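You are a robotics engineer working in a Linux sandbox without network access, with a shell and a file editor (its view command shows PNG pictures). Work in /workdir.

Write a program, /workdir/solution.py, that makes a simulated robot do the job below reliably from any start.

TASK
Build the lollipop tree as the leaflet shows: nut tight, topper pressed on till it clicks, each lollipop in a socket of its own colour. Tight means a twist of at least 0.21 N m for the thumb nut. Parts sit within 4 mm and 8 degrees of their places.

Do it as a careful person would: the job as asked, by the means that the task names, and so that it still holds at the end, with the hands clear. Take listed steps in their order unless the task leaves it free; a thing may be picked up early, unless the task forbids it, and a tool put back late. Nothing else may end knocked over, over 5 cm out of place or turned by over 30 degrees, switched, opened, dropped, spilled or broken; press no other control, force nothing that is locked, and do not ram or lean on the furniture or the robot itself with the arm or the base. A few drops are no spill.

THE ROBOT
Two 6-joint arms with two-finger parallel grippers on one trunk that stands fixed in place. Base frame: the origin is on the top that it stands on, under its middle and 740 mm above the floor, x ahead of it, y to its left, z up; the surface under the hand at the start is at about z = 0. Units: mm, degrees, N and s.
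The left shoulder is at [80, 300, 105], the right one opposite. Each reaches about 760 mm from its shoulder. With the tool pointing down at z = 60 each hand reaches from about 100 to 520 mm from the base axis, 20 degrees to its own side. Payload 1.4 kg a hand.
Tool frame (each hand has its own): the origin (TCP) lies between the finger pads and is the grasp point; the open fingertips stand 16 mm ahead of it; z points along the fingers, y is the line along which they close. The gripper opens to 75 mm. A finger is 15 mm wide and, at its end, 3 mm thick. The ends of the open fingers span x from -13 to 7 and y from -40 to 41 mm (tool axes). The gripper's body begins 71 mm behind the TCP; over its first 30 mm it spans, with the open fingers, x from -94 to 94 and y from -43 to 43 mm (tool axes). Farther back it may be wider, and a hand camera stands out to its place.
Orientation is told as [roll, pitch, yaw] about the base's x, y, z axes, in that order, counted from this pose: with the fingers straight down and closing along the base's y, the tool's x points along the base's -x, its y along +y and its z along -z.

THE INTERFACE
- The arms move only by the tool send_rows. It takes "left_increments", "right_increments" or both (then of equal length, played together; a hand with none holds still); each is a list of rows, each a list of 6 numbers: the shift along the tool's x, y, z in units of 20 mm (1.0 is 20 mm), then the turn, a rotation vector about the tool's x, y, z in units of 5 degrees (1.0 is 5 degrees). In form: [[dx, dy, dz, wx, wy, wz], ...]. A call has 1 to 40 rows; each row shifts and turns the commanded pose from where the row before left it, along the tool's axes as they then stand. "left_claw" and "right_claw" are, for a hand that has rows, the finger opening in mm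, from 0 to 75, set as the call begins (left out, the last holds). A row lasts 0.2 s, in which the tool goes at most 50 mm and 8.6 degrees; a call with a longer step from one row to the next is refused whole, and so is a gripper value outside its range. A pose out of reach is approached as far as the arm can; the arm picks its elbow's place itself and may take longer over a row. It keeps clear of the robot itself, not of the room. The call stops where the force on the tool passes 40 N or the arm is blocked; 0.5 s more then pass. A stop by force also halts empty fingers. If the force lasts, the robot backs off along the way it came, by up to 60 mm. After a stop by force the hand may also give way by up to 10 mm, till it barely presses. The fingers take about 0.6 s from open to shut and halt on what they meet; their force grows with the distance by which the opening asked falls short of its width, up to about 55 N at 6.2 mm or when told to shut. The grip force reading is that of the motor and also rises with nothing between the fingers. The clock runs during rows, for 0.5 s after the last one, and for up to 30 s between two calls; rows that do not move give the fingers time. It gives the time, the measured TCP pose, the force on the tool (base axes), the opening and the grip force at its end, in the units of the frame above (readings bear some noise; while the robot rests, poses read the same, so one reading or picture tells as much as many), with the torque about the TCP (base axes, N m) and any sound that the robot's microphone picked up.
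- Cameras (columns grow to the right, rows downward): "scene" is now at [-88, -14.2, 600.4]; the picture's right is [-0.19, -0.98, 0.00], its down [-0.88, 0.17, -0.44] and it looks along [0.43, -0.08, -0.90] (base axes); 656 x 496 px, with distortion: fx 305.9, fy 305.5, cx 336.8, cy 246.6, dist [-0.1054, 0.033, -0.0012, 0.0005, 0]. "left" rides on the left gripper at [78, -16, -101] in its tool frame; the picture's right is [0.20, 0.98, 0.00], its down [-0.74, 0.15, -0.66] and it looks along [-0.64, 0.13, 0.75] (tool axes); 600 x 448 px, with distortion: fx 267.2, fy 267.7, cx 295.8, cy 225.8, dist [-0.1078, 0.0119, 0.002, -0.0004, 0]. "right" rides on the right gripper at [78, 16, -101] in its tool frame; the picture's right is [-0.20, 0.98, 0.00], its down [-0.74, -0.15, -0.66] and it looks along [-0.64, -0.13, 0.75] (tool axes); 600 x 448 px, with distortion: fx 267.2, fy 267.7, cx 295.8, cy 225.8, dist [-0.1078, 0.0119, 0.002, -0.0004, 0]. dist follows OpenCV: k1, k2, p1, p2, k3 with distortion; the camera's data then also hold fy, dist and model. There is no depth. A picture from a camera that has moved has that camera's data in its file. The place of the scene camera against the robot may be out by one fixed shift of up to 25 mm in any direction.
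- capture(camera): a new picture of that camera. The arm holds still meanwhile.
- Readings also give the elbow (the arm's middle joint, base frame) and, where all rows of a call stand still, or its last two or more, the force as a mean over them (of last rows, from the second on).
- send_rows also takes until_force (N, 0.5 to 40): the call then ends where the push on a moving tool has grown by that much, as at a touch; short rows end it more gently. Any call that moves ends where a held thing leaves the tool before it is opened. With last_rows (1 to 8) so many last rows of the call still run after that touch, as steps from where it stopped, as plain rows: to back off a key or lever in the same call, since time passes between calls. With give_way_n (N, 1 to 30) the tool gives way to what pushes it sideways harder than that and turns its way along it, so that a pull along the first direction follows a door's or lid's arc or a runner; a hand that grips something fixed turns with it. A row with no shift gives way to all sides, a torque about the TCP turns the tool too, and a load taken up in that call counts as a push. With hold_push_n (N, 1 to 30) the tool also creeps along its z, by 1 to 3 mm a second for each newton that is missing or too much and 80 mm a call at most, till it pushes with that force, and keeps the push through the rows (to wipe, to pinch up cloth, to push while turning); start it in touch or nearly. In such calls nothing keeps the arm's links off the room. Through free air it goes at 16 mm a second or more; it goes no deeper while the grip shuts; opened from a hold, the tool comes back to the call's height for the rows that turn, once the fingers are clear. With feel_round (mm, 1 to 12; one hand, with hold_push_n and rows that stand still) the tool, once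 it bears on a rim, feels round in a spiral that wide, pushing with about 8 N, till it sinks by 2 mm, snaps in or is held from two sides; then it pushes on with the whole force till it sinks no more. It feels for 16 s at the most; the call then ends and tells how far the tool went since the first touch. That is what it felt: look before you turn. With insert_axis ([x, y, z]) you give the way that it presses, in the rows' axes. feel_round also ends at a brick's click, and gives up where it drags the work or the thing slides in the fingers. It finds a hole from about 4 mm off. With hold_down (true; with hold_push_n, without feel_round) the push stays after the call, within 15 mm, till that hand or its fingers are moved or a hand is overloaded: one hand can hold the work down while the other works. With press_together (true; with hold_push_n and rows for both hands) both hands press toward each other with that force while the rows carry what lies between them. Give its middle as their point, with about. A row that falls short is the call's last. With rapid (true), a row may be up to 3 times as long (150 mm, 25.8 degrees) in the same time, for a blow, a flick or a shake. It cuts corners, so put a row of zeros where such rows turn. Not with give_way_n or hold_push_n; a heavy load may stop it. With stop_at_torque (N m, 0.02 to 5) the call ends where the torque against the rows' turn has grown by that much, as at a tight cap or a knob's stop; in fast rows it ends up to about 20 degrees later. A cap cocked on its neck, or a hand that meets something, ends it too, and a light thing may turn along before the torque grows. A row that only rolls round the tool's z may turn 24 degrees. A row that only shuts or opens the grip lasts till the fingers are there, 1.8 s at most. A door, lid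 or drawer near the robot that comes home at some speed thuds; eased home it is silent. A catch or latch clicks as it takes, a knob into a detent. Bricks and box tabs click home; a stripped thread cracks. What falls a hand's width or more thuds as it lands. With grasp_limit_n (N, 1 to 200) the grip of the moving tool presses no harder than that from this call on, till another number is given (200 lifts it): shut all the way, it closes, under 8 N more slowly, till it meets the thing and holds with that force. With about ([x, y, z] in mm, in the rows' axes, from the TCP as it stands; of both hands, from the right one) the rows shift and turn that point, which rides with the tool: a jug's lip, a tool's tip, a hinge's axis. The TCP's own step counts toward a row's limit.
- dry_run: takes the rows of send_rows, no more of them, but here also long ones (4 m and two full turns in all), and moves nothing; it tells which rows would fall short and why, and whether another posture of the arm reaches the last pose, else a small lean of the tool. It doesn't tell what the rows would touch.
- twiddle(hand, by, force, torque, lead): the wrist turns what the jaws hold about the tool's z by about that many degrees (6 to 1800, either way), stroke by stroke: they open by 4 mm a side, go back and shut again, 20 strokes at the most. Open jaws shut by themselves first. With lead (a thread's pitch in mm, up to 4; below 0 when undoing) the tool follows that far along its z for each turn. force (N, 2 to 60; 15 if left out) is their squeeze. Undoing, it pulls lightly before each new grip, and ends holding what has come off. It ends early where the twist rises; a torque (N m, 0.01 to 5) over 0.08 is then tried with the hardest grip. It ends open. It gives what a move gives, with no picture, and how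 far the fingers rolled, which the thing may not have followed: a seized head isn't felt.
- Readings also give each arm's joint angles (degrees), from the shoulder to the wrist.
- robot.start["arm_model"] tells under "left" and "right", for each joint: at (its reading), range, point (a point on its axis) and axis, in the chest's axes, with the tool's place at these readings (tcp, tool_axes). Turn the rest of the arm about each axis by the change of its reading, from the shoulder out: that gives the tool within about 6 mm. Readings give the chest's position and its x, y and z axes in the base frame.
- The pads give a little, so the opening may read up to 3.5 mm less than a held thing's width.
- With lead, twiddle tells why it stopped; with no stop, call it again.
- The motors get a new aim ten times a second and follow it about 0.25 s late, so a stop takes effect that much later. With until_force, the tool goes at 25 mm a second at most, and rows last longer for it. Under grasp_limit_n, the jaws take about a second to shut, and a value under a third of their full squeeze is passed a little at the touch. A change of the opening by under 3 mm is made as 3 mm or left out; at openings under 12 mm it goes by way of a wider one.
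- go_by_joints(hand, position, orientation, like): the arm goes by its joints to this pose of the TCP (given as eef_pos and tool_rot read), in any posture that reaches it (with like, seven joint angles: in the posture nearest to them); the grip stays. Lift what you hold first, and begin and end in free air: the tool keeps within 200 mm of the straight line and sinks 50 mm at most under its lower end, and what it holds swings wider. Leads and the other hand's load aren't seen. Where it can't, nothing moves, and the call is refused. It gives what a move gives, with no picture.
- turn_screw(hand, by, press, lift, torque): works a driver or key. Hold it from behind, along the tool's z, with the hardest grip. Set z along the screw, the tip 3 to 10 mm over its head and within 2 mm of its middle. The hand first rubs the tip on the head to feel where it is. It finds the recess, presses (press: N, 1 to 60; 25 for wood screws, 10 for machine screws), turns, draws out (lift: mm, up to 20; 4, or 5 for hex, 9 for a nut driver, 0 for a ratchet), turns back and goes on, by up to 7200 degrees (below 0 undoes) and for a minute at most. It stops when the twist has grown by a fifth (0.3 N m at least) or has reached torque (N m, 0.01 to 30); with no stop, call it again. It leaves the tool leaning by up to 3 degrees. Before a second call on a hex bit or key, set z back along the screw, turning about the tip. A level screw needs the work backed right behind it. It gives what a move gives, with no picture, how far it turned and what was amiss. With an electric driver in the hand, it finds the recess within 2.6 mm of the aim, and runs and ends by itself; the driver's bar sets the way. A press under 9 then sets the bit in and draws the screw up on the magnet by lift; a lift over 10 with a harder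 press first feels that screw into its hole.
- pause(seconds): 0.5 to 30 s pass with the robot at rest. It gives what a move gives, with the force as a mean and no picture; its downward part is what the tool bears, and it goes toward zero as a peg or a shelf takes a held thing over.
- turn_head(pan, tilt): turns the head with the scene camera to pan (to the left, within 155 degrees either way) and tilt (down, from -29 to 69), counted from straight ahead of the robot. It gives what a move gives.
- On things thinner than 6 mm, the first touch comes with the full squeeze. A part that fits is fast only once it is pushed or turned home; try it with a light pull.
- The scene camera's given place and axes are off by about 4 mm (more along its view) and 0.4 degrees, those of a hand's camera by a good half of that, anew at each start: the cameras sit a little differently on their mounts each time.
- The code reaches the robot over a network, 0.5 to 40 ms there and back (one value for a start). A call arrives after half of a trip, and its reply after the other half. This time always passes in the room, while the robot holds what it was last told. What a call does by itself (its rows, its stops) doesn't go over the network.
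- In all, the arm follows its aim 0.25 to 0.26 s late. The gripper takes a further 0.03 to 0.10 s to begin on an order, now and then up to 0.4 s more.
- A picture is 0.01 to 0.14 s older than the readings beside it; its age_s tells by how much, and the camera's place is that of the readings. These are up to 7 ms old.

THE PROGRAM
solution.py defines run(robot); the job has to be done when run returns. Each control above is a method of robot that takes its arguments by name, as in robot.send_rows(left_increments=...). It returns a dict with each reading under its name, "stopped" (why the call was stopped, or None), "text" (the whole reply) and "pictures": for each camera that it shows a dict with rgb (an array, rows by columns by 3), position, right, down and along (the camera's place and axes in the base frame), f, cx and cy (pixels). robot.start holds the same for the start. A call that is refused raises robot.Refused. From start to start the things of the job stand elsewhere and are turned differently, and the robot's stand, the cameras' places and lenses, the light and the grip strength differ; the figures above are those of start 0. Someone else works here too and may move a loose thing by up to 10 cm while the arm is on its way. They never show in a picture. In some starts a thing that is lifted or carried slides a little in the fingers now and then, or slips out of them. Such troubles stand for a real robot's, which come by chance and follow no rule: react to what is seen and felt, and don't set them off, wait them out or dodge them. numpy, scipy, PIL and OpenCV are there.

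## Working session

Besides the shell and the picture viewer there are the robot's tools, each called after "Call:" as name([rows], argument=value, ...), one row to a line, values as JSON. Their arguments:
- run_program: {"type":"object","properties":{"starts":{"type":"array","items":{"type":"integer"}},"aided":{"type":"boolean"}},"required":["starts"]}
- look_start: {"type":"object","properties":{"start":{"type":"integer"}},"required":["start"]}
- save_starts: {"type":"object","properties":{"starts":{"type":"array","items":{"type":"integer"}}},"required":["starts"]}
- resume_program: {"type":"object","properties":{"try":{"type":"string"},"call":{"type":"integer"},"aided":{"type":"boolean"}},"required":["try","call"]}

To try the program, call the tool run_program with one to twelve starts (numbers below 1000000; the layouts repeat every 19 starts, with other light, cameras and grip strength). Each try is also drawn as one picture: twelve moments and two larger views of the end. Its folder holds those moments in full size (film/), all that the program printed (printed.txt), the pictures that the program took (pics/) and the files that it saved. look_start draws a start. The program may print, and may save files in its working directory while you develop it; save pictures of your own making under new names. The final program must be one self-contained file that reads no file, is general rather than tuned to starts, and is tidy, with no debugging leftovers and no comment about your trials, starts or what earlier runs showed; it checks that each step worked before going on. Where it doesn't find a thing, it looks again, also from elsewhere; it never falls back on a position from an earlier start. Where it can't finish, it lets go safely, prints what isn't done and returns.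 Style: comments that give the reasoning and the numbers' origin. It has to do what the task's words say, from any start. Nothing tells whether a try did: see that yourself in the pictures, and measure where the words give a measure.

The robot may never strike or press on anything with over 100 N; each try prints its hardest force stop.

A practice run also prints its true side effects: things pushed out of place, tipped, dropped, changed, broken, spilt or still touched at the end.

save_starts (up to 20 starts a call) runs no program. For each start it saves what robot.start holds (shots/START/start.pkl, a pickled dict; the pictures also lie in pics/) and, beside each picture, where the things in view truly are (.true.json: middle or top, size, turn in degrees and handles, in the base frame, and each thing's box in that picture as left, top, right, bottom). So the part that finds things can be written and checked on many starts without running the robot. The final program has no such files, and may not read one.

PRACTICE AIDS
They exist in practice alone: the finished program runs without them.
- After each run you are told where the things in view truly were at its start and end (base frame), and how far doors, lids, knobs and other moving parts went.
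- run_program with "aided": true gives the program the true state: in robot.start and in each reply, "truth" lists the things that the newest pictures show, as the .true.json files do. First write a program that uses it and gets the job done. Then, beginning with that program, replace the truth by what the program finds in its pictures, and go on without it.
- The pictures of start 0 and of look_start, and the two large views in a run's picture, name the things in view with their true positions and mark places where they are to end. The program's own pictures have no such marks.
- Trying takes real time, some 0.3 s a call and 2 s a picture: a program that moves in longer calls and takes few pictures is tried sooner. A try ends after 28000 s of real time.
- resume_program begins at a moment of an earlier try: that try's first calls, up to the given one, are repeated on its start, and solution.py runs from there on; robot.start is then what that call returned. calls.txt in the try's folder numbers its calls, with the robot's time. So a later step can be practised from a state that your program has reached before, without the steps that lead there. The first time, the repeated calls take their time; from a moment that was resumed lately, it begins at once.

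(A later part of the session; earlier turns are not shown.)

View /workdir/start0/pics/000_scene.png

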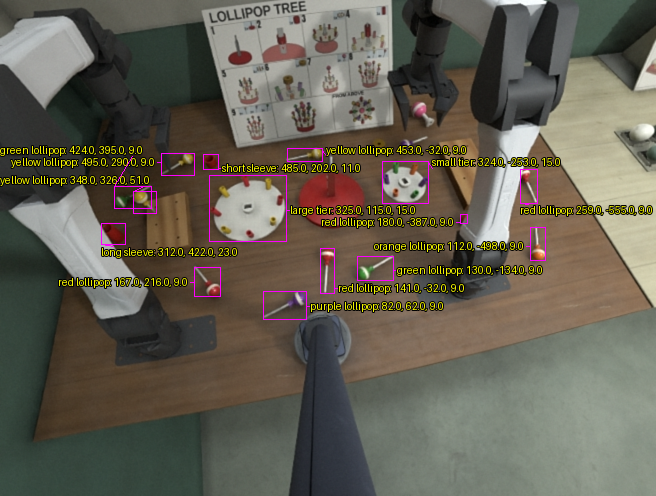

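```bash
cd /workdir; cat dev/hook.py; cat dev/full.py; echo ------; cat dev/e10.py; echo -----; cat dev/e11.py; ls runs | tail -30
```

```text
# ---- dev only ----
import pickle as _pk, time as _tm, os as _os, traceback as _tb
np.set_printoptions(linewidth=200, suppress=True, precision=1)
_CAP, _BAD = [6000, 9], [0]
class Spy:
    def __init__(s, robot):
        s._r = robot; s.start = robot.start; s.Refused = robot.Refused; s.n = 0; s.log = [('start', {}, s._lite(robot.start))]; s.truth = {}; s.t0=_tm.time(); s._see(robot.start)
    def _see(s, r):
        if r.get('truth'): s.truth = r['truth']
    def _lite(s, r):
        r = dict(r)
        if r.get('pictures'): r['pictures'] = {k: {a: b for a, b in p.items() if a != 'rgb'} for k, p in r['pictures'].items()}
        return r
    def __getattr__(s, name):
        if name.startswith('_'): raise AttributeError(name)
        def call(**kw):
            if _tm.time() - s.t0 > _CAP[0] or _BAD[0] > _CAP[1]: raise KeyboardInterrupt('dev cap')
            r = getattr(s._r, name)(**kw); s.n += 1; s.log.append((name, kw, s._lite(r))); s._see(r)
            return r
        return call
    def dump(s): _pk.dump(s.log, open('log.pkl', 'wb'))
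class _P(_pk.Pickler):
    def persistent_id(s, o):
        if isinstance(o, Spy): return 'robot'
        if isinstance(o, type) and globals().get(o.__name__) is o and o.__name__ not in ('Rotation',): return o.__name__
Arm.girth = 0.0; View.links = []
def ck_load(f, robot=None):
    class U(_pk.Unpickler):
        def persistent_load(s, n): return robot if n == 'robot' else globals()[n]
    import gzip
    w = U(open(f, 'rb')).load(); w.head.arms = w.arms; return w
def ck(w, name):
    r = w.head.robot; w.dev = None; f = f'ck_{r.n}_{name}.pkl'; cal = getattr(w, 'calibration', None)
    if cal: del w.calibration
    _P(open(f, 'wb')).dump(w)
    log(f, 'clock', round(max(a.reply['clock'] for a in w.arms)), 'real', round(_tm.time() - r.t0))
def _resume(robot):
    if robot.start.get('clock', 0) == 0 and 'left_eef_pos' in robot.start and not _os.path.exists('/workdir/dev/resume.txt'): return None
    f = open('/workdir/dev/resume.txt').read().strip(); w = ck_load('/workdir/runs/' + f, robot); robot.n = int(f.split('ck_')[1].split('_')[0]); return w
def run(robot):
    robot = Spy(robot); _R.append(robot)
    try: experiment(robot, _resume(robot))
    except KeyboardInterrupt: print('dev cap')
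    except Exception: print(_tb.format_exc()[-500:])
    finally: robot.dump()
_R = []
def log(*a): _BAD[0] += a[0] == 'TROUBLE'; print(_R[0].n if _R else '', *[round(float(x), 2) if isinstance(x, (float, np.floating)) else x for x in a], file=open('log.txt', 'a'))
def tru(robot, name, near):
    c = [t for t in robot.truth if t['name'] == name]
    t = min(c, key=lambda t: norm(np.array(t['centre']) - near)) if c else None
    return t and (np.array(t['centre']), t.get('yaw'), t.get('tilt'))
def extra(arm): return [l for l in arm.reply['text'].split('\n') if l and not l.startswith(('left_', 'right_', 'clock', 'chest', 'head')) and 'allow a turn' not in l]
def dump(w, name, *a):
    w.dev = a; r = w.head.robot; cal = w.__dict__.pop('calibration', None); _P(open(f'ck_{r.n}_{name}.pkl', 'wb')).dump(w)
def experiment(robot, w):
    import resource
    main(robot); log('end', round(_tm.time() - robot.t0), 'cpu', round(_tm.process_time()), 'rss', resource.getrusage(0).ru_maxrss // 1000)
------
def experiment(robot, w):
    w.play = 12; w.searched = None; w.failed = []
    t = [t for t in w.things if racked(t)][0]
    arm = w.arms[0]; r = min((x for x in w.things if x.kind == 'rack'), key=lambda x: norm(x.place - t.place))
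    for a in w.arms: a.width = 0; a.aim = a.read
    A = 60
    grasps = (stances(t)[0] @ TURNS @ inverse(np.array([hold(t, s) for s in (10, 20, 30)]))[:, None]).reshape(-1, 4, 4)
    ways = (shift(t.place) @ turn(2, [-A, -A / 2, 0, A / 2, A]) @ shift(-t.place)) @ grasps[:, None]
    sc = w.grasp_scores(arm, t, grasps, BODY) + np.minimum(8, Space(arm, w.known([t]), 40).way_gap(ways))
    g = grasps[sc.argmax()]; log('score', sc.max(), g[:3, 2])
    arm.claw(45); w.reach(arm, shift(30 * Z) @ g); v = snap(arm); f = refit(t, [v], w.known([t])); g = shift(f.pose[:3, 3] - t.place) @ g; t.pose = f.pose
    arm.line(shift(7 * Z) @ g); arm.settle(g); arm.claw(23)
    def rep(s, stop=None):
        v = snap(arm); f = Fit(r, [v], (5, 5, 5, 5, 5, 8), (8, 4, 2), [t]); r.pose = f.pose
        log(s, stop, arm.pose[2, 3] - g[2, 3], arm.force, arm.opening, arm.reply['left_grip_force'], 'rack', f.quality, 'z at stick', (r.place[2] - (t.place - r.place)[:2] @ r.axis[:2]), r.place, angle(r.axis, Z), bearing(r.pose[:3, 0]), tru(robot, t.name, t.place))
    rep('shut')
    for h in (6, 12):
        rep('lift', arm.line(shift(h * Z) @ g, 2))
    for k in range(14):
        a = A * np.arcsin(0.95 * np.sin(np.linspace(0, 4 * np.pi, 79))) / np.arcsin(0.95)
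        rep('twist', arm.follow(shift(t.place + (12 + 1.5 * k) * Z) @ turn(2, a) @ shift(-t.place) @ g))
    rep('up', arm.line(shift(40 * Z) @ g, 2))
-----
def experiment(robot, w):
    w.play = 12; w.searched = None; w.failed = []
    t = [t for t in w.things if racked(t)][0]
    arm = w.arms[0]; r = min((x for x in w.things if x.kind == 'rack'), key=lambda x: norm(x.place - t.place))
    for a in w.arms: a.width = 0; a.aim = a.read
    A = 14; row, across = r.pose[:3, 0].copy(), r.pose[:3, 1].copy()
    def rocked(c, a, g): return shift(c) @ np.array([pose_of(np.r_[0, 0, 0, across * x]) for x in a]) @ shift(-c * 0 - c0) @ g
    c0 = t.place * [1, 1, 0] + 15 * Z
    grasps = (stances(t)[0] @ turn(2, np.arange(0, 360, 5)) @ inverse(np.array([hold(t, s) for s in (25, 35, 45)]))[:, None]).reshape(-1, 4, 4)
    grasps = grasps[np.abs(grasps[:, :3, 1] @ row) > 0.96]
    ways = np.array([rocked(c0, [-A, 0, A], g) for g in grasps])
    sc = w.grasp_scores(arm, t, grasps, BODY) + np.minimum(8, Space(arm, w.known([t]), 40).way_gap(ways))
    g = grasps[sc.argmax()]; log('score', sc.max(), g[:3, 2], g[:3, 1], row)
    arm.claw(45); w.reach(arm, shift(30 * Z) @ g); v = snap(arm); f = refit(t, [v], w.known([t])); g = shift(f.pose[:3, 3] - t.place) @ g; t.pose = f.pose
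    r.pose = refit(r, [v], [t]).pose; c0 = t.place * [1, 1, 0] + 15 * Z
    arm.line(shift(7 * Z) @ g); arm.settle(g); arm.claw(0)
    held = inverse(arm.pose) @ t.pose
    def rep(s, stop=None):
        v = snap(arm); f = Fit(r, [v], (5, 5, 3, 3, 3, 8), (8, 4, 2), [t]); r.pose = f.pose
        now = t.at(arm.pose @ held); f2 = Fit(now, [v], (1, 1, 1, 6, 6, 1), (5, 2.5, 1.2), [r]); now = now.at(f2.pose)
        loc = inverse(r.pose) @ now.pose; top = loc[:3, 3] + loc[:3, 2] * (loc[2, 3] - 25) / -loc[2, 2]
        log(s, stop and stop[:50], (arm.pose - g)[:3, 3], arm.force, arm.opening, 'rack', f.quality, r.place, angle(r.axis, Z), bearing(r.pose[:3, 0]), 'stick', f2.quality, top[:2], loc[:3, 2] * 57, tru(robot, t.name, t.place))
    rep('shut')
    c = c0 - 5 * Z; a = 0
    for k in range(8):
        b = A * (1 if k % 2 == 0 else -1); d = c0 - 5 * Z + row * min(16, 3 * (k + 1))
        n = 10; poses = np.array([rocked(c + (d - c) * s, [a + (b - a) * s], g)[0] for s in np.linspace(0, 1, n + 1)[1:]])
        rep(f'rock {b}', arm.follow(poses)); c, a = d, b
    rep('mid', arm.line(rocked(c + 5 * Z, [0], g)[0], 3))
    rep('up', arm.line(rocked(c + 15 * Z, [0], g)[0], 3))
    rep('up', arm.line(rocked(c + 35 * Z, [0], g)[0], 3))
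024_start0
025_start0
026_start0
027_start0
028_start0
029_start0
030_start1
030_start10
030_start2
030_start3
030_start4
030_start5
030_start6
030_start7
030_start8
030_start9
031_start11
031_start12
031_start13
031_start14
031_start15
031_start16
031_start17
031_start18
031_start3
031_start6
031_start7
031_start9
032_start0
033_start0
```

```bash
cd /workdir; cat dev/e9.py; for r in 024 025 026 027 028 029; do echo == $r; cat runs/${r}_start0/log.txt | cut -c1-260; cat runs/${r}_start0/printed.txt | tail -5; done
```

```text
def experiment(robot, w):
    t = [t for t in w.things if t.kind == 'lollipop' and t.place[2] > 70][0]
    other, arm = w.arms; r = min((x for x in w.things if x.kind == 'rack'), key=lambda x: norm(x.place - t.place))
    w.room += ck_load('/workdir/runs/022_start0/ck_579_lollipop.pkl').tree
    held = np.array([shift((-7, 0, -8)) @ turn(1, s) for s in (-75, -65, -55, 55, 65, 75)])
    grasps = (upright(t) @ TURNS @ inverse(held)[:, None]).reshape(-1, 4, 4)
    q = arm.joints(grasps); give = norm((forward(q + arm.lead(q, Z, t.place), -1) - forward(q, -1))[:, :3, 3])
    sc = w.grasp_scores(arm, t, grasps) - np.nan_to_num(give, nan=99); k = sc.argmax()
    g = grasps[k]; log('score', sc.max(), (sc > -40).sum(), g[:3, 2], g[:3, 0], give[k]); pull = 75 / give[k]
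    arm.claw(45); w.reach(arm, shift(30 * Z) @ g); v = snap(arm); f = refit(t, [v], w.known([t])); log(belief(t, f), f.pose[:3, 3] - t.place); g = shift(f.pose[:3, 3] - t.place) @ g; t.pose = f.pose
    arm.line(shift(7 * Z) @ g); arm.settle(g)
    n, tip, near, OPEN = 40000, np.array([0, 0, 15.5]), t.place * [1, 1, 0] + 25 * Z, 50
    points = carry(r.pose, w.rng.uniform(-1, 1, (n, 3)) * (r.solids[0].half - 12) * [1, 1, 0] + RACK_TOP * Z)
    ahead = unit(w.rng.normal(size=(n, 3)) * [0.5, 0.5, 0] - Z)
    poses = frame(points, ahead, Z * w.rng.choice([-1, 1], (n, 1))) @ shift(-tip); q = other.joints(poses)
    tips = carry(inverse(r.pose) @ poses, [tip + Y * OPEN / 2, tip - Y * OPEN / 2]); inside = (np.abs(tips[..., :2]) < r.solids[0].half[:2] - 8).all((1, 2))
    lead = other.lead(q, -Z, points); give = norm((forward(q + lead, 1) - forward(q, 1))[:, :3, 3])
    good = np.flatnonzero((spare(q) > 3) & (spare(q + lead * 20) > 0) & inside)[:2500]
    space = Space(other, w.known() + [arm.as_seen(), arm.as_seen().at(shift(40 * Z))], OPEN)
    gaps = space.way_gap(shift([12 * Z, 45 * Z]) @ poses[good, None])
    costs = np.where(gaps > 4, norm(points[good] - near) + give[good] * 12, np.inf); k = good[costs.argmin()]; pose = poses[k]
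    log(len(good), np.isfinite(costs).sum(), points[k] - near, pose[:3, 2], give[k], lead[k])
    other.claw(OPEN); w.travel(other, other.joints(shift(45 * Z) @ pose)); other.line(shift(12 * Z) @ pose); other.settle(shift(4 * Z) @ pose, tip)
    rest = shift(-2 * Z) @ other.aim; F = min(25, 80 / give[k])
    log(other.press(rest, -F * Z, tip), F, other.force, step_of(inverse(pose) @ other.pose)); snap(other)
    log(arm.claw(0), arm.opening); snap(arm); start = arm.read; c = carry(start, carry(inverse(arm.pose), [t.place]))[0]; mid = carry(inverse(start), [c])[0]; risen = 0
    for i in range(25):
        s = arm.press(shift((risen + 2) * Z) @ start, pull * Z, mid) or arm.play([arm.aim] * 8)
        risen = carry(arm.read, [mid])[0, 2] - c[2]; snap(arm)
        log(pull, s and s[:44], risen, arm.force, arm.opening, np.array(arm.reply['left_wrist_force']), np.array(arm.reply['left_eef_pos']), tru(robot, t.name, t.place))
        if s: other.note(arm.reply); other.aim = other.read; log(other.press(rest, -F * Z, tip))
        if risen > 26 or arm.opening < 20: break
    arm.line(arm.pose); snap(arm); other.press(rest, 0 * Z, tip); snap(other); other.line(shift(45 * Z) @ pose); snap(other)
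== 024
63 seen yellow lollipop 0.83 [-0.6 -4.2  1.6]
69 shut 25.2 54.6 [-1.7  1.5 -0.2 -0.3 -0.4  0.3] [ 3.2 -1.9 -0.5]
69 hold down 600 72
69  at [  7.3 -65.7  24.9] [-0.1  0.9 -0.5] [ 0.   8.6  5.3 14.8 11.9 -4.8]
77  pressed [-1.6 -0.7  0.2] [ 4.4 -3.4 -4.9  0.6  1.3  4.4]
78  draw 4 -0.03 [-0.9 -0.4 -1.6] [-1.6 -0.7  0.2] [ 0.8 -2.1 -1.1  0.7  0.4  0.5] [344.8 255.8  33.2]
80  draw 6 1.36 [-0.8 -0.2 -2.9] [-1.6 -0.7  0.2] [-0.4 -2.1 -1.9  0.9  0.3  0.9] [344.8 255.8  33.2]
82  draw 6 4.56 [-2.4  0.6 -3.3] [-1.6 -0.7  0.2] [-3.4 -2.1 -3.2  1.1  0.2  1.5] [344.8 255.8  33.2]
84  draw 8 6.25 [-0.7 -0.5 -4.8] [-1.6 -0.7  0.2] [-4.6 -1.8 -4.5  1.1  0.4  1.9] [344.8 255.8  33.2]
86  draw 8 9.76 [-1.4 -0.7 -7.2] [-1.6 -0.7  0.2] [-8.  -1.3 -5.6  1.  -0.1  2.7] [344.8 255.8  33.2]
88  draw 8 13.36 [-0.4 -1.2 -7.3] [-1.6 -0.7  0.2] [-11.1  -1.   -7.6   0.9  -0.2   3.2] [344.8 255.8  33.2]
90  draw 10 14.54 [-0.7 -0.6 -7.4] [-1.6 -0.7  0.2] [-11.6  -1.2  -8.9   0.9   0.2   3.2] [344.8 255.8  33.2]
92  draw 10 25.81 [-1.8 -1.2 -6.4] [-1.6 -0.7  0.2] [-23.9  -3.  -11.    1.6  -2.    3.2] [344.8 255.8  33.2]
    stopped = self.play([*aims, goal])
  File "solution.py", line 461, in play
    raise Trouble(f"the {lost.name} slipped out of the fingers")
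<run_path>.Trouble: the yellow lollipop slipped out of the fingers

== 025
60 score 18.76 [ 0.6 -0.6 -0.6]
65 1500 391 [  5.9 -13.    0.3] [ 0.2  0.8 -0.6] 11.48 [ 0.   0.5  0.3  1.   0.3 -0.2]
73 None 6.97 [-1.6 -1.3  7.5] [ 1.3 -2.9 -1.6  1.   0.5  0.3]
74 ck_74_held.pkl clock 133 real 35
75 None 25.2
78 3 None 0.72 [ 1.  -0.5 -2.6] 25.2 [-0.5 -0.9  7.1] [346.9 301.   41.1] (array([346., 329.,  51.]), 116.0, 2)
80 6 stopped in row 15 (left hand): the force on the tool passed its limit at 40 N (the readings are from after the stop); the commanded pose is now the measured one 7.56 [ 1.  -1.2 -1.5] 25.2 [1.3 1.4 0.2] [345.5 306.5  50.5] (array([350., 334.,  55.]), 132.0
83 6 stopped in row 2 (left hand): the force on the tool passed its limit at 40 N (the readings are from after the stop); the commanded pose is now the measured one 10.47 [ 2.4 -1.2 -1.5] 25.2 [0.1 1.4 0.1] [345.3 306.5  50.6] (array([350., 340.,  58.]), 134.0
86 8 stopped in row 19 (left hand): the held thing left the tool; the commanded pose is now the measured one 49.02 [-1.1  0.6 -0.5] 0.0 [ 0.7  1.3 -0.4] [353.3 303.1  49.5] (array([343., 358.,  56.]), 144.0, 4)
== 026
60 score 18.21 [ 0.8 -0.4 -0.4]
68 1500 186 [ 19.1 -16.6   0.3] [ 0.   0.8 -0.6] 10.78 [ 0.   0.5  0.3  0.9  0.5 -0.2]
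76 None 7.42 [0.8 0.8 7.8] [-0.5 -3.7 -0.4  0.9 -0.3  0.3]
77 ck_77_held.pkl clock 136 real 45
78 None 24.0
81 3 None 0.29 [ 1.1 -0.3 -2.7] 24.0 [0.  0.5 8.6] [358.5 295.   40. ] (array([346., 331.,  52.]), 108.0, 0)
83 7 None 2.38 [ 0.5 -1.  -8.1] 24.0 [-0.4  0.2  7.9] [357.3 296.7  42.5] (array([346., 334.,  55.]), 103.0, 0)
85 7 None 3.28 [  4.2  -0.6 -11.8] 24.0 [-0.6 -0.2 10.6] [354.  297.1  43.9] (array([344., 336.,  56.]), 98.0, 2)
87 7 None 4.19 [ 1.4 -0.7 -7.3] 23.7 [-2.3 -2.2 10.9] [352.3 297.8  44.7] (array([344., 338.,  58.]), 95.0, 2)
89 7 None 5.47 [  1.7   0.4 -11.5] 23.1 [-1.9  1.   9.7] [347.5 298.7  46.2] (array([343., 340.,  60.]), 86.0, 2)
91 7 None 7.76 [ 0.3  0.7 -8.2] 23.1 [-1.9  1.1  9.5] [347.1 298.3  44.9] (array([344., 339.,  61.]), 78.0, 4)
93 7 None 11.93 [  2.8  -0.8 -10.2] 23.4 [-2.8 -1.   7.9] [344.4 300.   46.1] (array([342., 340.,  64.]), 71.0, 5)
95 7 stopped in row 12 (right hand): the force on 14.53 [ 1.1  0.1 -1.8] 22.2 [1.2 1.2 0. ] [355.1 289.9  23.9] (array([333., 338.,  66.]), 45.0, 3)
96 None
98 7 None 45.01 [ 0.1 -2.  -3.4] 22.5 [-1.6 -1.4  4.8] [356.3 287.   16.9] (array([358., 341.,  93.]), 40.0, 25)
== 027
60 score 18.21 [ 0.8 -0.4 -0.4]
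65 1500 0 [-28.9  -6.8   0.2] [ 0.2  0.7 -0.7] 10.72 [ 0.   0.5  0.3  0.9  0.1 -0. ]
  File "solution.py", line 583, in free
    q = a + (b - a) * np.linspace(0, 1, 2 + int(norm((b - a) * LEVERS) / 12))[:, None]
                                            ~~~^^^^^^^^^^^^^^^^^^^^^^^^^^^^^
ValueError: cannot convert float NaN to integer

== 028
60 score 18.21 [ 0.8 -0.4 -0.4]
68 1500 24 [ -4.1 -29.4   0.3] [-0.1  0.9 -0.5] 10.32 [ 0.   0.5  0.3  0.9  0.3 -0. ]
76 None 8.24 [1.8 1.8 7.4] [ 5.7  1.3 -0.9  0.   1.   0.2]
77 ck_77_held.pkl clock 136 real 53
78 None 24.6
81 3 None 0.9 [0.2 0.2 0. ] 24.6 [-0.3  1.2  5.7] [342.9 286.1  43. ] (array([351., 333.,  52.]), 115.0, 4)
84 6 None 17.12 [-0.2 -1.4 -2.2] 23.4 [0.6 0.8 8.1] [340.1 273.9  30. ] (array([352., 338.,  69.]), 76.0, 9)
87 6 None 37.64 [-1.3  0.5  0.3] 23.7 [0.3 0.4 6.9] [340.8 273.7  30. ] (array([356., 341.,  89.]), 74.0, 15)
== 029
60 score -0.43 6 [ 0.5  0.7 -0.4] [-0.3 -0.4 -0.9] 12.43
63 0.91 [-1.4 -4.7 -1.8]
68 2500 3 [-68.9 -26.1   0.2] [ 0.6 -0.5 -0.6] 3.43 [ 0.   0.1  0.1 -0.1 -1.   0. ]
76 stopped in row 6 (left hand): the force on the tool passed its limit at 43 N (the readings are from after the stop); the commanded pose is now the measured one 23.32 [-0.2 -0.2  2. ] [12.6 -0.9 -8.2 -0.4  2.7 -0.4]
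78 None 24.6
82 6.04 None 36.5 [-1.6  0.  -3. ] 24.6 [0.6 0.5 3.6] [268.5 312.7  52.9] (array([366., 340.,  89.]), 127.0, 16)
```

```bash
cd /workdir; cat dev/lib.py; cat dev/calls.py; cat /tmp/t29.py; ls runs/026_start0 runs/026_start0/film runs/029_start0/film
```

```text
import glob,pickle,time,sys,os
for _f in sorted(glob.glob('/workdir/src/*.py')): exec(compile(open(_f).read(),_f,'exec'))
np.set_printoptions(linewidth=200,suppress=True,precision=2)
def readlog(run):
    run=run if '/' in run else '/workdir/runs/'+run
    L=pickle.load(open(run+'/log.pkl','rb')); files=sorted(glob.glob(run+'/pics/*.png'),key=lambda f:int(os.path.basename(f).split('_')[0]))
    for c in L[0][2]['pictures']: L[0][2]['pictures'][c]['file']=f'{run}/pics/000_{c}.png'
    files=[f for f in files if not os.path.basename(f).startswith('000')]
    for n,kw,r in L[1:]:
        for c in (r.get('pictures') or {}):
            f=files.pop(0); assert f.endswith(c+'.png'),(f,c); r['pictures'][c]['file']=f
    return L
def pic(p): return dict(p,rgb=cv2.imread(p['file'])[...,::-1].copy())
class _R: pass
def survey(run,cal=True):
    L=readlog(run); R=_R(); R.start=L[0][2]; arms=[Arm(R,n) for n in('left','right')]; V=[];S=[];head=Head(R);truth={}
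    for n,kw,r in L[1:]:
        if n=='capture':
            c=kw['camera']
            if c=='scene': S.append(View(pic(r['pictures'][c]),head))
            else: V.append(View(pic(r['pictures'][c]),arms[c=='right']))
        else:
            for a in arms: a.note(r)
        for t in r.get('truth') or []: truth[(t['name'],)+tuple(t['centre'])]=t
    return arms,head,V,S,list(truth.values())
def centre(t): return t.place+t.axis*{'lollipop':32.4,'short sleeve':11,'long sleeve':22.5,'large tier':15,'small tier':15}.get(t.kind,0)
def versus(things,T):
    E=[]
    for t in things:
        c=[np.array(u['centre'])-centre(t) for u in T if u['name']==t.name]
        if c and min(norm(np.array(c)))<25: E.append(np.r_[centre(t),-min(c,key=norm)])
    return np.array(E)
def rigid(E):
    A=np.c_[np.r_[np.c_[np.ones(len(E)),np.zeros(len(E)),-E[:,1],E[:,0]],np.c_[np.zeros(len(E)),np.ones(len(E)),E[:,0],E[:,1]]]]; b=np.r_[E[:,3],E[:,4]]; w=np.ones(len(b))
    for _ in range(5): s=np.linalg.lstsq(A*w[:,None],b*w,rcond=None)[0]; w=1/np.sqrt(1+(A@s-b)**2)
    return s*[1,1,57.3,1000],np.median(abs(A@s-b))
def make(kind,colour,pose,h):
    t={'lollipop':lambda:lollipop(colour),'topper':topper,'nut':nut,'base':base,'leaflet':leaflet,'rack':lambda:rack(192 if h>85 else 144)}.get(kind,lambda:(tier if 'tier' in kind else sleeve)(kind))()
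    return t.at(pose)
def save(rows,f='/tmp/a.png'):
    rows=[np.hstack([np.pad(i,((0,max(j.shape[0] for j in r)-i.shape[0]),(0,0),(0,0))) for i in r]) for r in rows if len(r)]; w=max(r.shape[1] for r in rows)
    cv2.imwrite(f,np.vstack([np.pad(r,((0,0),(0,w-r.shape[1]),(0,0))) for r in rows])[...,::-1])
def tile(L,n,f='/tmp/a.png'): save([L[i:i+n] for i in range(0,len(L),n)],f)
def ortho(V,z,x0,x1,y0,y1,s,fn=None):
    xs=np.arange(x1,x0,-1/s); ys=np.arange(y1,y0,-1/s)
    P=np.stack(np.broadcast_arrays(xs[:,None],ys[None,:],float(z)),-1); L=[]
    for v in V:
        uv=v.pixels(P); im=sample(fn(v) if fn else v.rgb,uv).astype(np.float32); im[sample(v.free,uv,False)==0]=np.nan; L.append(im)
    import warnings; warnings.simplefilter('ignore')
    return np.nan_to_num(np.nanmedian(L,0))
def label(im,t,p=(4,14)): im=np.ascontiguousarray(im); cv2.putText(im,str(t),p,0,.45,(0,255,255)); return im
def show(t,v,size=300,half=None,reach=1.5,others=(),text='',at=None):
    a,b=t.bounds(); c=(a+b)/2 if at is None else at; half=half or norm(b-a)/2; u=v.pixels(c); s=size/2/(half*v.scale(c)*1.1)
    im=cv2.warpAffine(v.rgb,np.array([[s,0,size/2-s*u[0]],[0,s,size/2-s*u[1]]]),(size,size),flags=cv2.INTER_CUBIC)
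    if reach:
        e=Edges(t,v,reach,others)
        for p,q,w in zip(v.pixels(carry(t.pose,e.points)),e.pixels,e.strength):
            cv2.circle(im,tuple(((p-u)*s+size/2).round().astype(int).tolist()),1,(0,255,255) if w>.3 else (0,0,255),-1)
            if w>.3: cv2.circle(im,tuple(((q-u)*s+size/2).round().astype(int).tolist()),0,(255,255,255),-1); cv2.line(im,tuple(((p-u)*s+size/2).round().astype(int).tolist()),tuple(((q-u)*s+size/2).round().astype(int).tolist()),(0,255,0))
    return label(im,text)
def state(k):
    arms,head,V,S,T=survey(f'006_start{k}'); C=Calibration.__new__(Calibration); C.arms,C.head,C.views=arms,head,V+S
    C.x,th=pickle.load(open(f'/tmp/st{k}.pkl','rb')); C.apply()
    return arms,V,S,T,[make(*t) for t in th],C
exec(open('/workdir/dev/hook.py').read().split('def _resume')[0])
np.set_printoptions(linewidth=200,suppress=True,precision=2)
def ckl(f): return ck_load(sorted(glob.glob('/workdir/runs/'+f))[-1])
def plane(v,o,a,b,ra,rb,s,grid=10):
    A=np.arange(ra[0],ra[1],1/s); B=np.arange(rb[1],rb[0],-1/s); im=sample(v.rgb,v.pixels(o+A[None,:,None]*a+B[:,None,None]*b)).copy()
    for g in range(int(np.ceil(rb[0]/grid))*grid,int(rb[1]),grid):
        r=int((rb[1]-g)*s); im[min(r,len(im)-1),::6]=(0,255,255); cv2.putText(im,str(g),(0,r),0,.35,(0,255,0))
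    for g in range(int(np.ceil(ra[0]/grid))*grid,int(ra[1]),grid): im[::6,int((g-ra[0])*s)]=(0,255,255)
    return im
def replay(run,w,a=1,b=None,L=None):
    """views (by call) of a run under w's calibration; leaves the arms as at call b"""
    L=L or readlog(run); V={}
    for i,(n,kw,r) in list(enumerate(L))[:b]:
        if n=='capture':
            c=kw['camera']
            if i>=a: V[i]=View(pic(r['pictures'][c]),w.head if c=='scene' else w.arms[c=='right'],w.arms if c=='scene' else [w.arms[c=='right']])
        elif n=='send_rows': w.arms['right_increments' in kw].note(r)
    return V
SURVEYS={0:'023_start0',**{k:f'030_start{k}' for k in range(1,11)},**{k:f'031_start{k}' for k in (3,6,7,9,11,12,13,14,15,16,17,18)}}
def surveyed(k):
    run=SURVEYS[k]; f=sorted(glob.glob(f'/workdir/runs/{run}/ck_*_survey.pkl'))[0]; w=ck_load(f)
    return w,list(replay(run,w,1,int(f.split('ck_')[1].split('_')[0])+1).values())
def draw(im,t,x1,y1,s,col=(0,255,255)):
    for so in t.solids:
        P=carry(t.pose,so.corners if so.corners is not None else ring(so.skin,0)+so.pose[:3,3]); P=np.c_[(y1-P[:,1])*s,(x1-P[:,0])*s]
        cv2.polylines(im,[cv2.convexHull(P.round().astype(np.int32))],True,col,1)
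import pickle,sys,numpy as np
np.set_printoptions(linewidth=200,suppress=True,precision=1)
L=pickle.load(open(f'/workdir/runs/{sys.argv[1]}/log.pkl','rb')); a,b=int(sys.argv[2]),int(sys.argv[3])
for i,(n,kw,r) in list(enumerate(L))[a:b]:
    if n!='send_rows': print(i,n,{k:v for k,v in kw.items()}); continue
    h='left' if 'left_increments' in kw else 'right'; o={k:v for k,v in kw.items() if 'incr' not in k}
    extra=[l for l in r['text'].split('\n') if not l.startswith(('left_','right_','clock','chest','head'))]
    print(i,h[0],len(kw[h+'_increments']),o,r['clock'],np.array(r[h+'_eef_pos']),np.array(r[h+'_wrist_force']),r[h+'_opening'],r['stopped'],' '.join(extra)[:int(sys.argv[4]) if len(sys.argv)>4 else 200])
exec(open('/workdir/dev/lib.py').read())
fs=sorted(glob.glob(f'/workdir/runs/{sys.argv[1]}_start0/pics/*.png'))[:16]
tile([label(cv2.resize(cv2.imread(f)[...,::-1],None,fx=.6,fy=.6),f[30:]) for f in fs],4)
runs/026_start0:
calls.txt
ck_77_held.pkl
film
film.png
log.pkl
log.txt
pics
printed.txt
solution.py

runs/026_start0/film:
00_103s.png
01_110s.png
02_116s.png
03_116s.png
04_122s.png
05_129s.png
06_136s.png
07_147s.png
08_157s.png
09_157s.png
10_166s.png
11_174s.png

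runs/029_start0/film:
00_103s.png
01_110s.png
02_110s.png
03_119s.png
04_128s.png
05_128s.png
06_136s.png
07_136s.png
08_144s.png
09_151s.png
10_151s.png
11_154s.png
```

View /workdir/runs/026_start0/film.png

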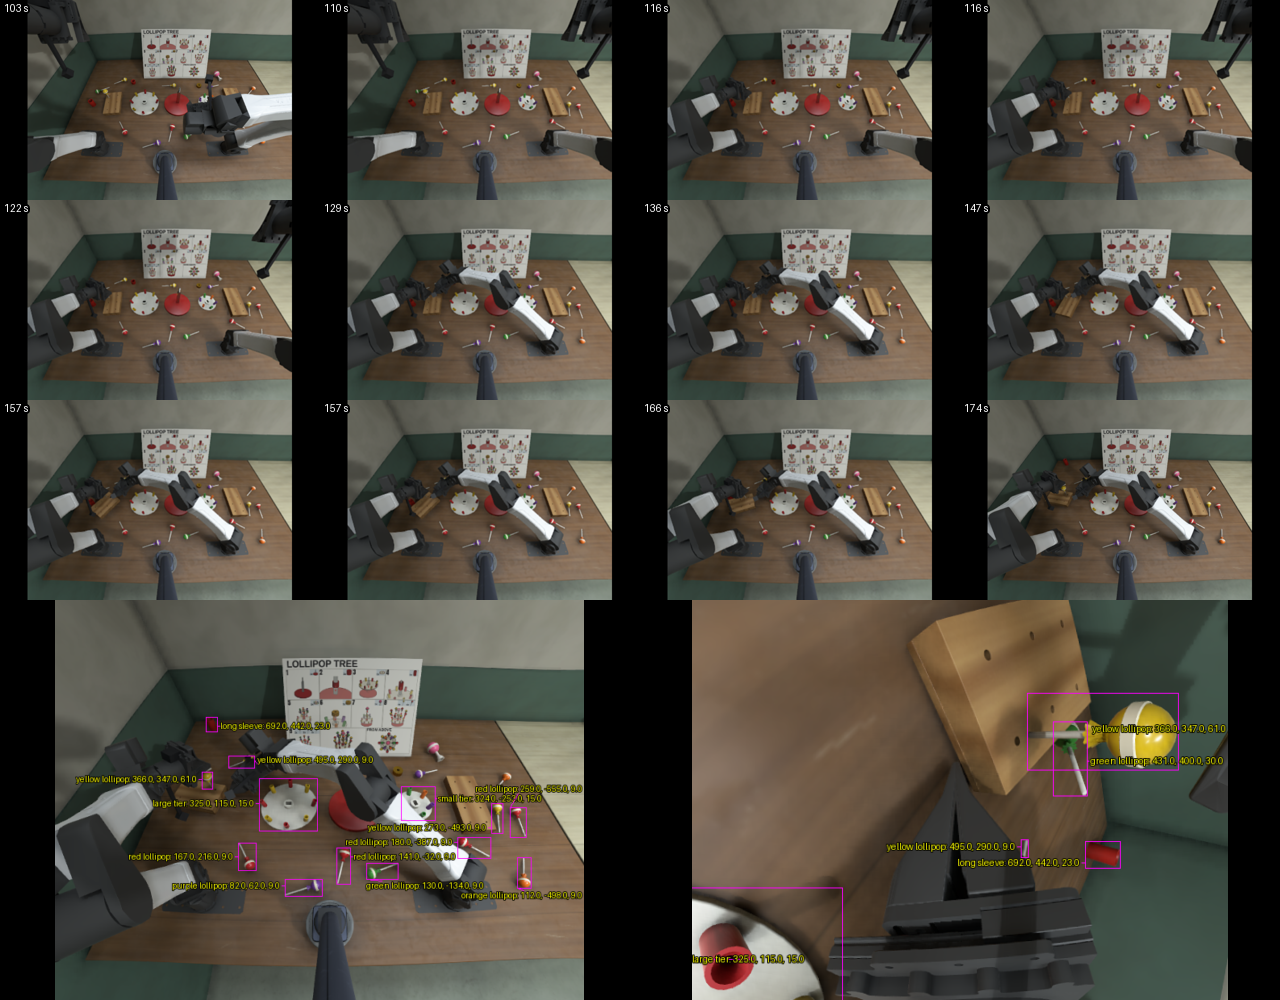

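```bash
cd /workdir; python /tmp/t29.py 026; python dev/calls.py 026_start0 10 45 400
```

```text
10 r 24 {} 127.4 [364.5 296.9  93.5] [ 0.1 -1.7  0. ] 0.0 None right joints allow a turn about the tool's z of: [30.0, -10.0]
11 r 5 {} 128.9 [362.4 297.2  52. ] [3.3 2.8 0. ] 0.0 None right joints allow a turn about the tool's z of: [30.0, -40.0]
12 r 3 {} 130.1 [362.1 298.3  49.8] [ 0.8 -1.  -0.1] 0.0 None right joints allow a turn about the tool's z of: [30.0, -50.0]
13 r 3 {} 131.2 [362.3 298.1  44.9] [-0.6 -0.9  0. ] 0.0 None right joints allow a turn about the tool's z of: [30.0, -40.0]
14 r 2 {} 132.1 [362.8 299.   45. ] [1.6 2.6 0.6] 0.0 None right joints allow a turn about the tool's z of: [30.0, -40.0]
15 r 2 {} 133.0 [361.8 298.1  45.2] [-0.4 -0.8 -0.3] 0.0 None right joints allow a turn about the tool's z of: [30.0, -40.0]
16 r 13 {} 136.2 [361.8 295.3  41. ] [0.8 0.8 7.8] 0.0 None right joints allow a turn about the tool's z of: [30.0, -40.0]
17 capture {'camera': 'right'}
18 l 2 {'left_claw': 0.0} 137.3 [349.8 329.5  78.2] [ 0.9 -0.3 -0.5] 24.0 None left joints allow a turn about the tool's z of: [90.0, -160.0]
19 capture {'camera': 'left'}
20 l 5 {} 138.8 [349.6 330.7  78.5] [ 1.1 -0.3 -2.7] 24.0 None left joints allow a turn about the tool's z of: [90.0, -160.0]
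21 capture {'camera': 'left'}
22 l 18 {} 143.0 [351.7 333.2  80.7] [ 0.5 -1.  -8.1] 24.0 None left joints allow a turn about the tool's z of: [90.0, -150.0]
23 capture {'camera': 'left'}
24 l 15 {} 146.5 [351.6 334.8  81.6] [  4.2  -0.6 -11.8] 24.0 None left joints allow a turn about the tool's z of: [90.0, -150.0]
25 capture {'camera': 'left'}
26 l 15 {} 150.1 [351.9 335.4  82.5] [ 1.4 -0.7 -7.3] 23.7 None left joints allow a turn about the tool's z of: [90.0, -150.0]
27 capture {'camera': 'left'}
28 l 15 {} 153.6 [352.7 336.1  83.8] [  1.7   0.4 -11.5] 23.1 None left joints allow a turn about the tool's z of: [90.0, -150.0]
29 capture {'camera': 'left'}
30 l 15 {} 157.2 [352.9 333.8  86.1] [ 0.3  0.7 -8.2] 23.1 None left joints allow a turn about the tool's z of: [90.0, -150.0]
31 capture {'camera': 'left'}
32 l 15 {} 160.7 [353.2 332.3  90.3] [  2.8  -0.8 -10.2] 23.4 None left joints allow a turn about the tool's z of: [90.0, -150.0]
33 capture {'camera': 'left'}
34 l 15 {} 163.6 [350.2 328.5  92.8] [ 1.1  0.1 -1.8] 22.2 stopped in row 12 (right hand): the force on the tool passed its limit at 40 N (the readings are from after the stop); the commanded pose is now the measured one left joints allow a turn about the tool's z of: [90.0, -160.0] stops so far: 1, the hardest at 40 N stopped in row 12 (right hand): the force on the tool passed its limit at 40 N (the readings are from after the stop); the commanded pose is now the measured one
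35 capture {'camera': 'left'}
36 r 9 {} 166.0 [356.3 287.   16.9] [-2.  -0.9  5.9] 0.0 None right joints allow a turn about the tool's z of: [30.0, -50.0] stops so far: 1, the hardest at 40 N
37 l 21 {} 170.7 [363.5 330.4 124.1] [ 0.1 -2.  -3.4] 22.5 None left joints allow a turn about the tool's z of: [90.0, -150.0] stops so far: 1, the hardest at 40 N
38 capture {'camera': 'left'}
39 l 2 {} 171.6 [361.  329.3 120.7] [-1.7 -1.8 -4.1] 22.5 None left joints allow a turn about the tool's z of: [90.0, -150.0] stops so far: 1, the hardest at 40 N
40 capture {'camera': 'left'}
41 r 12 {} 173.9 [361.3 292.4  28.2] [-1.9 -2.3  0. ] 0.0 stopped in row 10 (left hand): the held thing left the tool; the commanded pose is now the measured one right joints allow a turn about the tool's z of: [30.0, -50.0] stops so far: 1, the hardest at 40 N stopped in row 10 (left hand): the held thing left the tool; the commanded pose is now the measured one
42 capture {'camera': 'right'}
```

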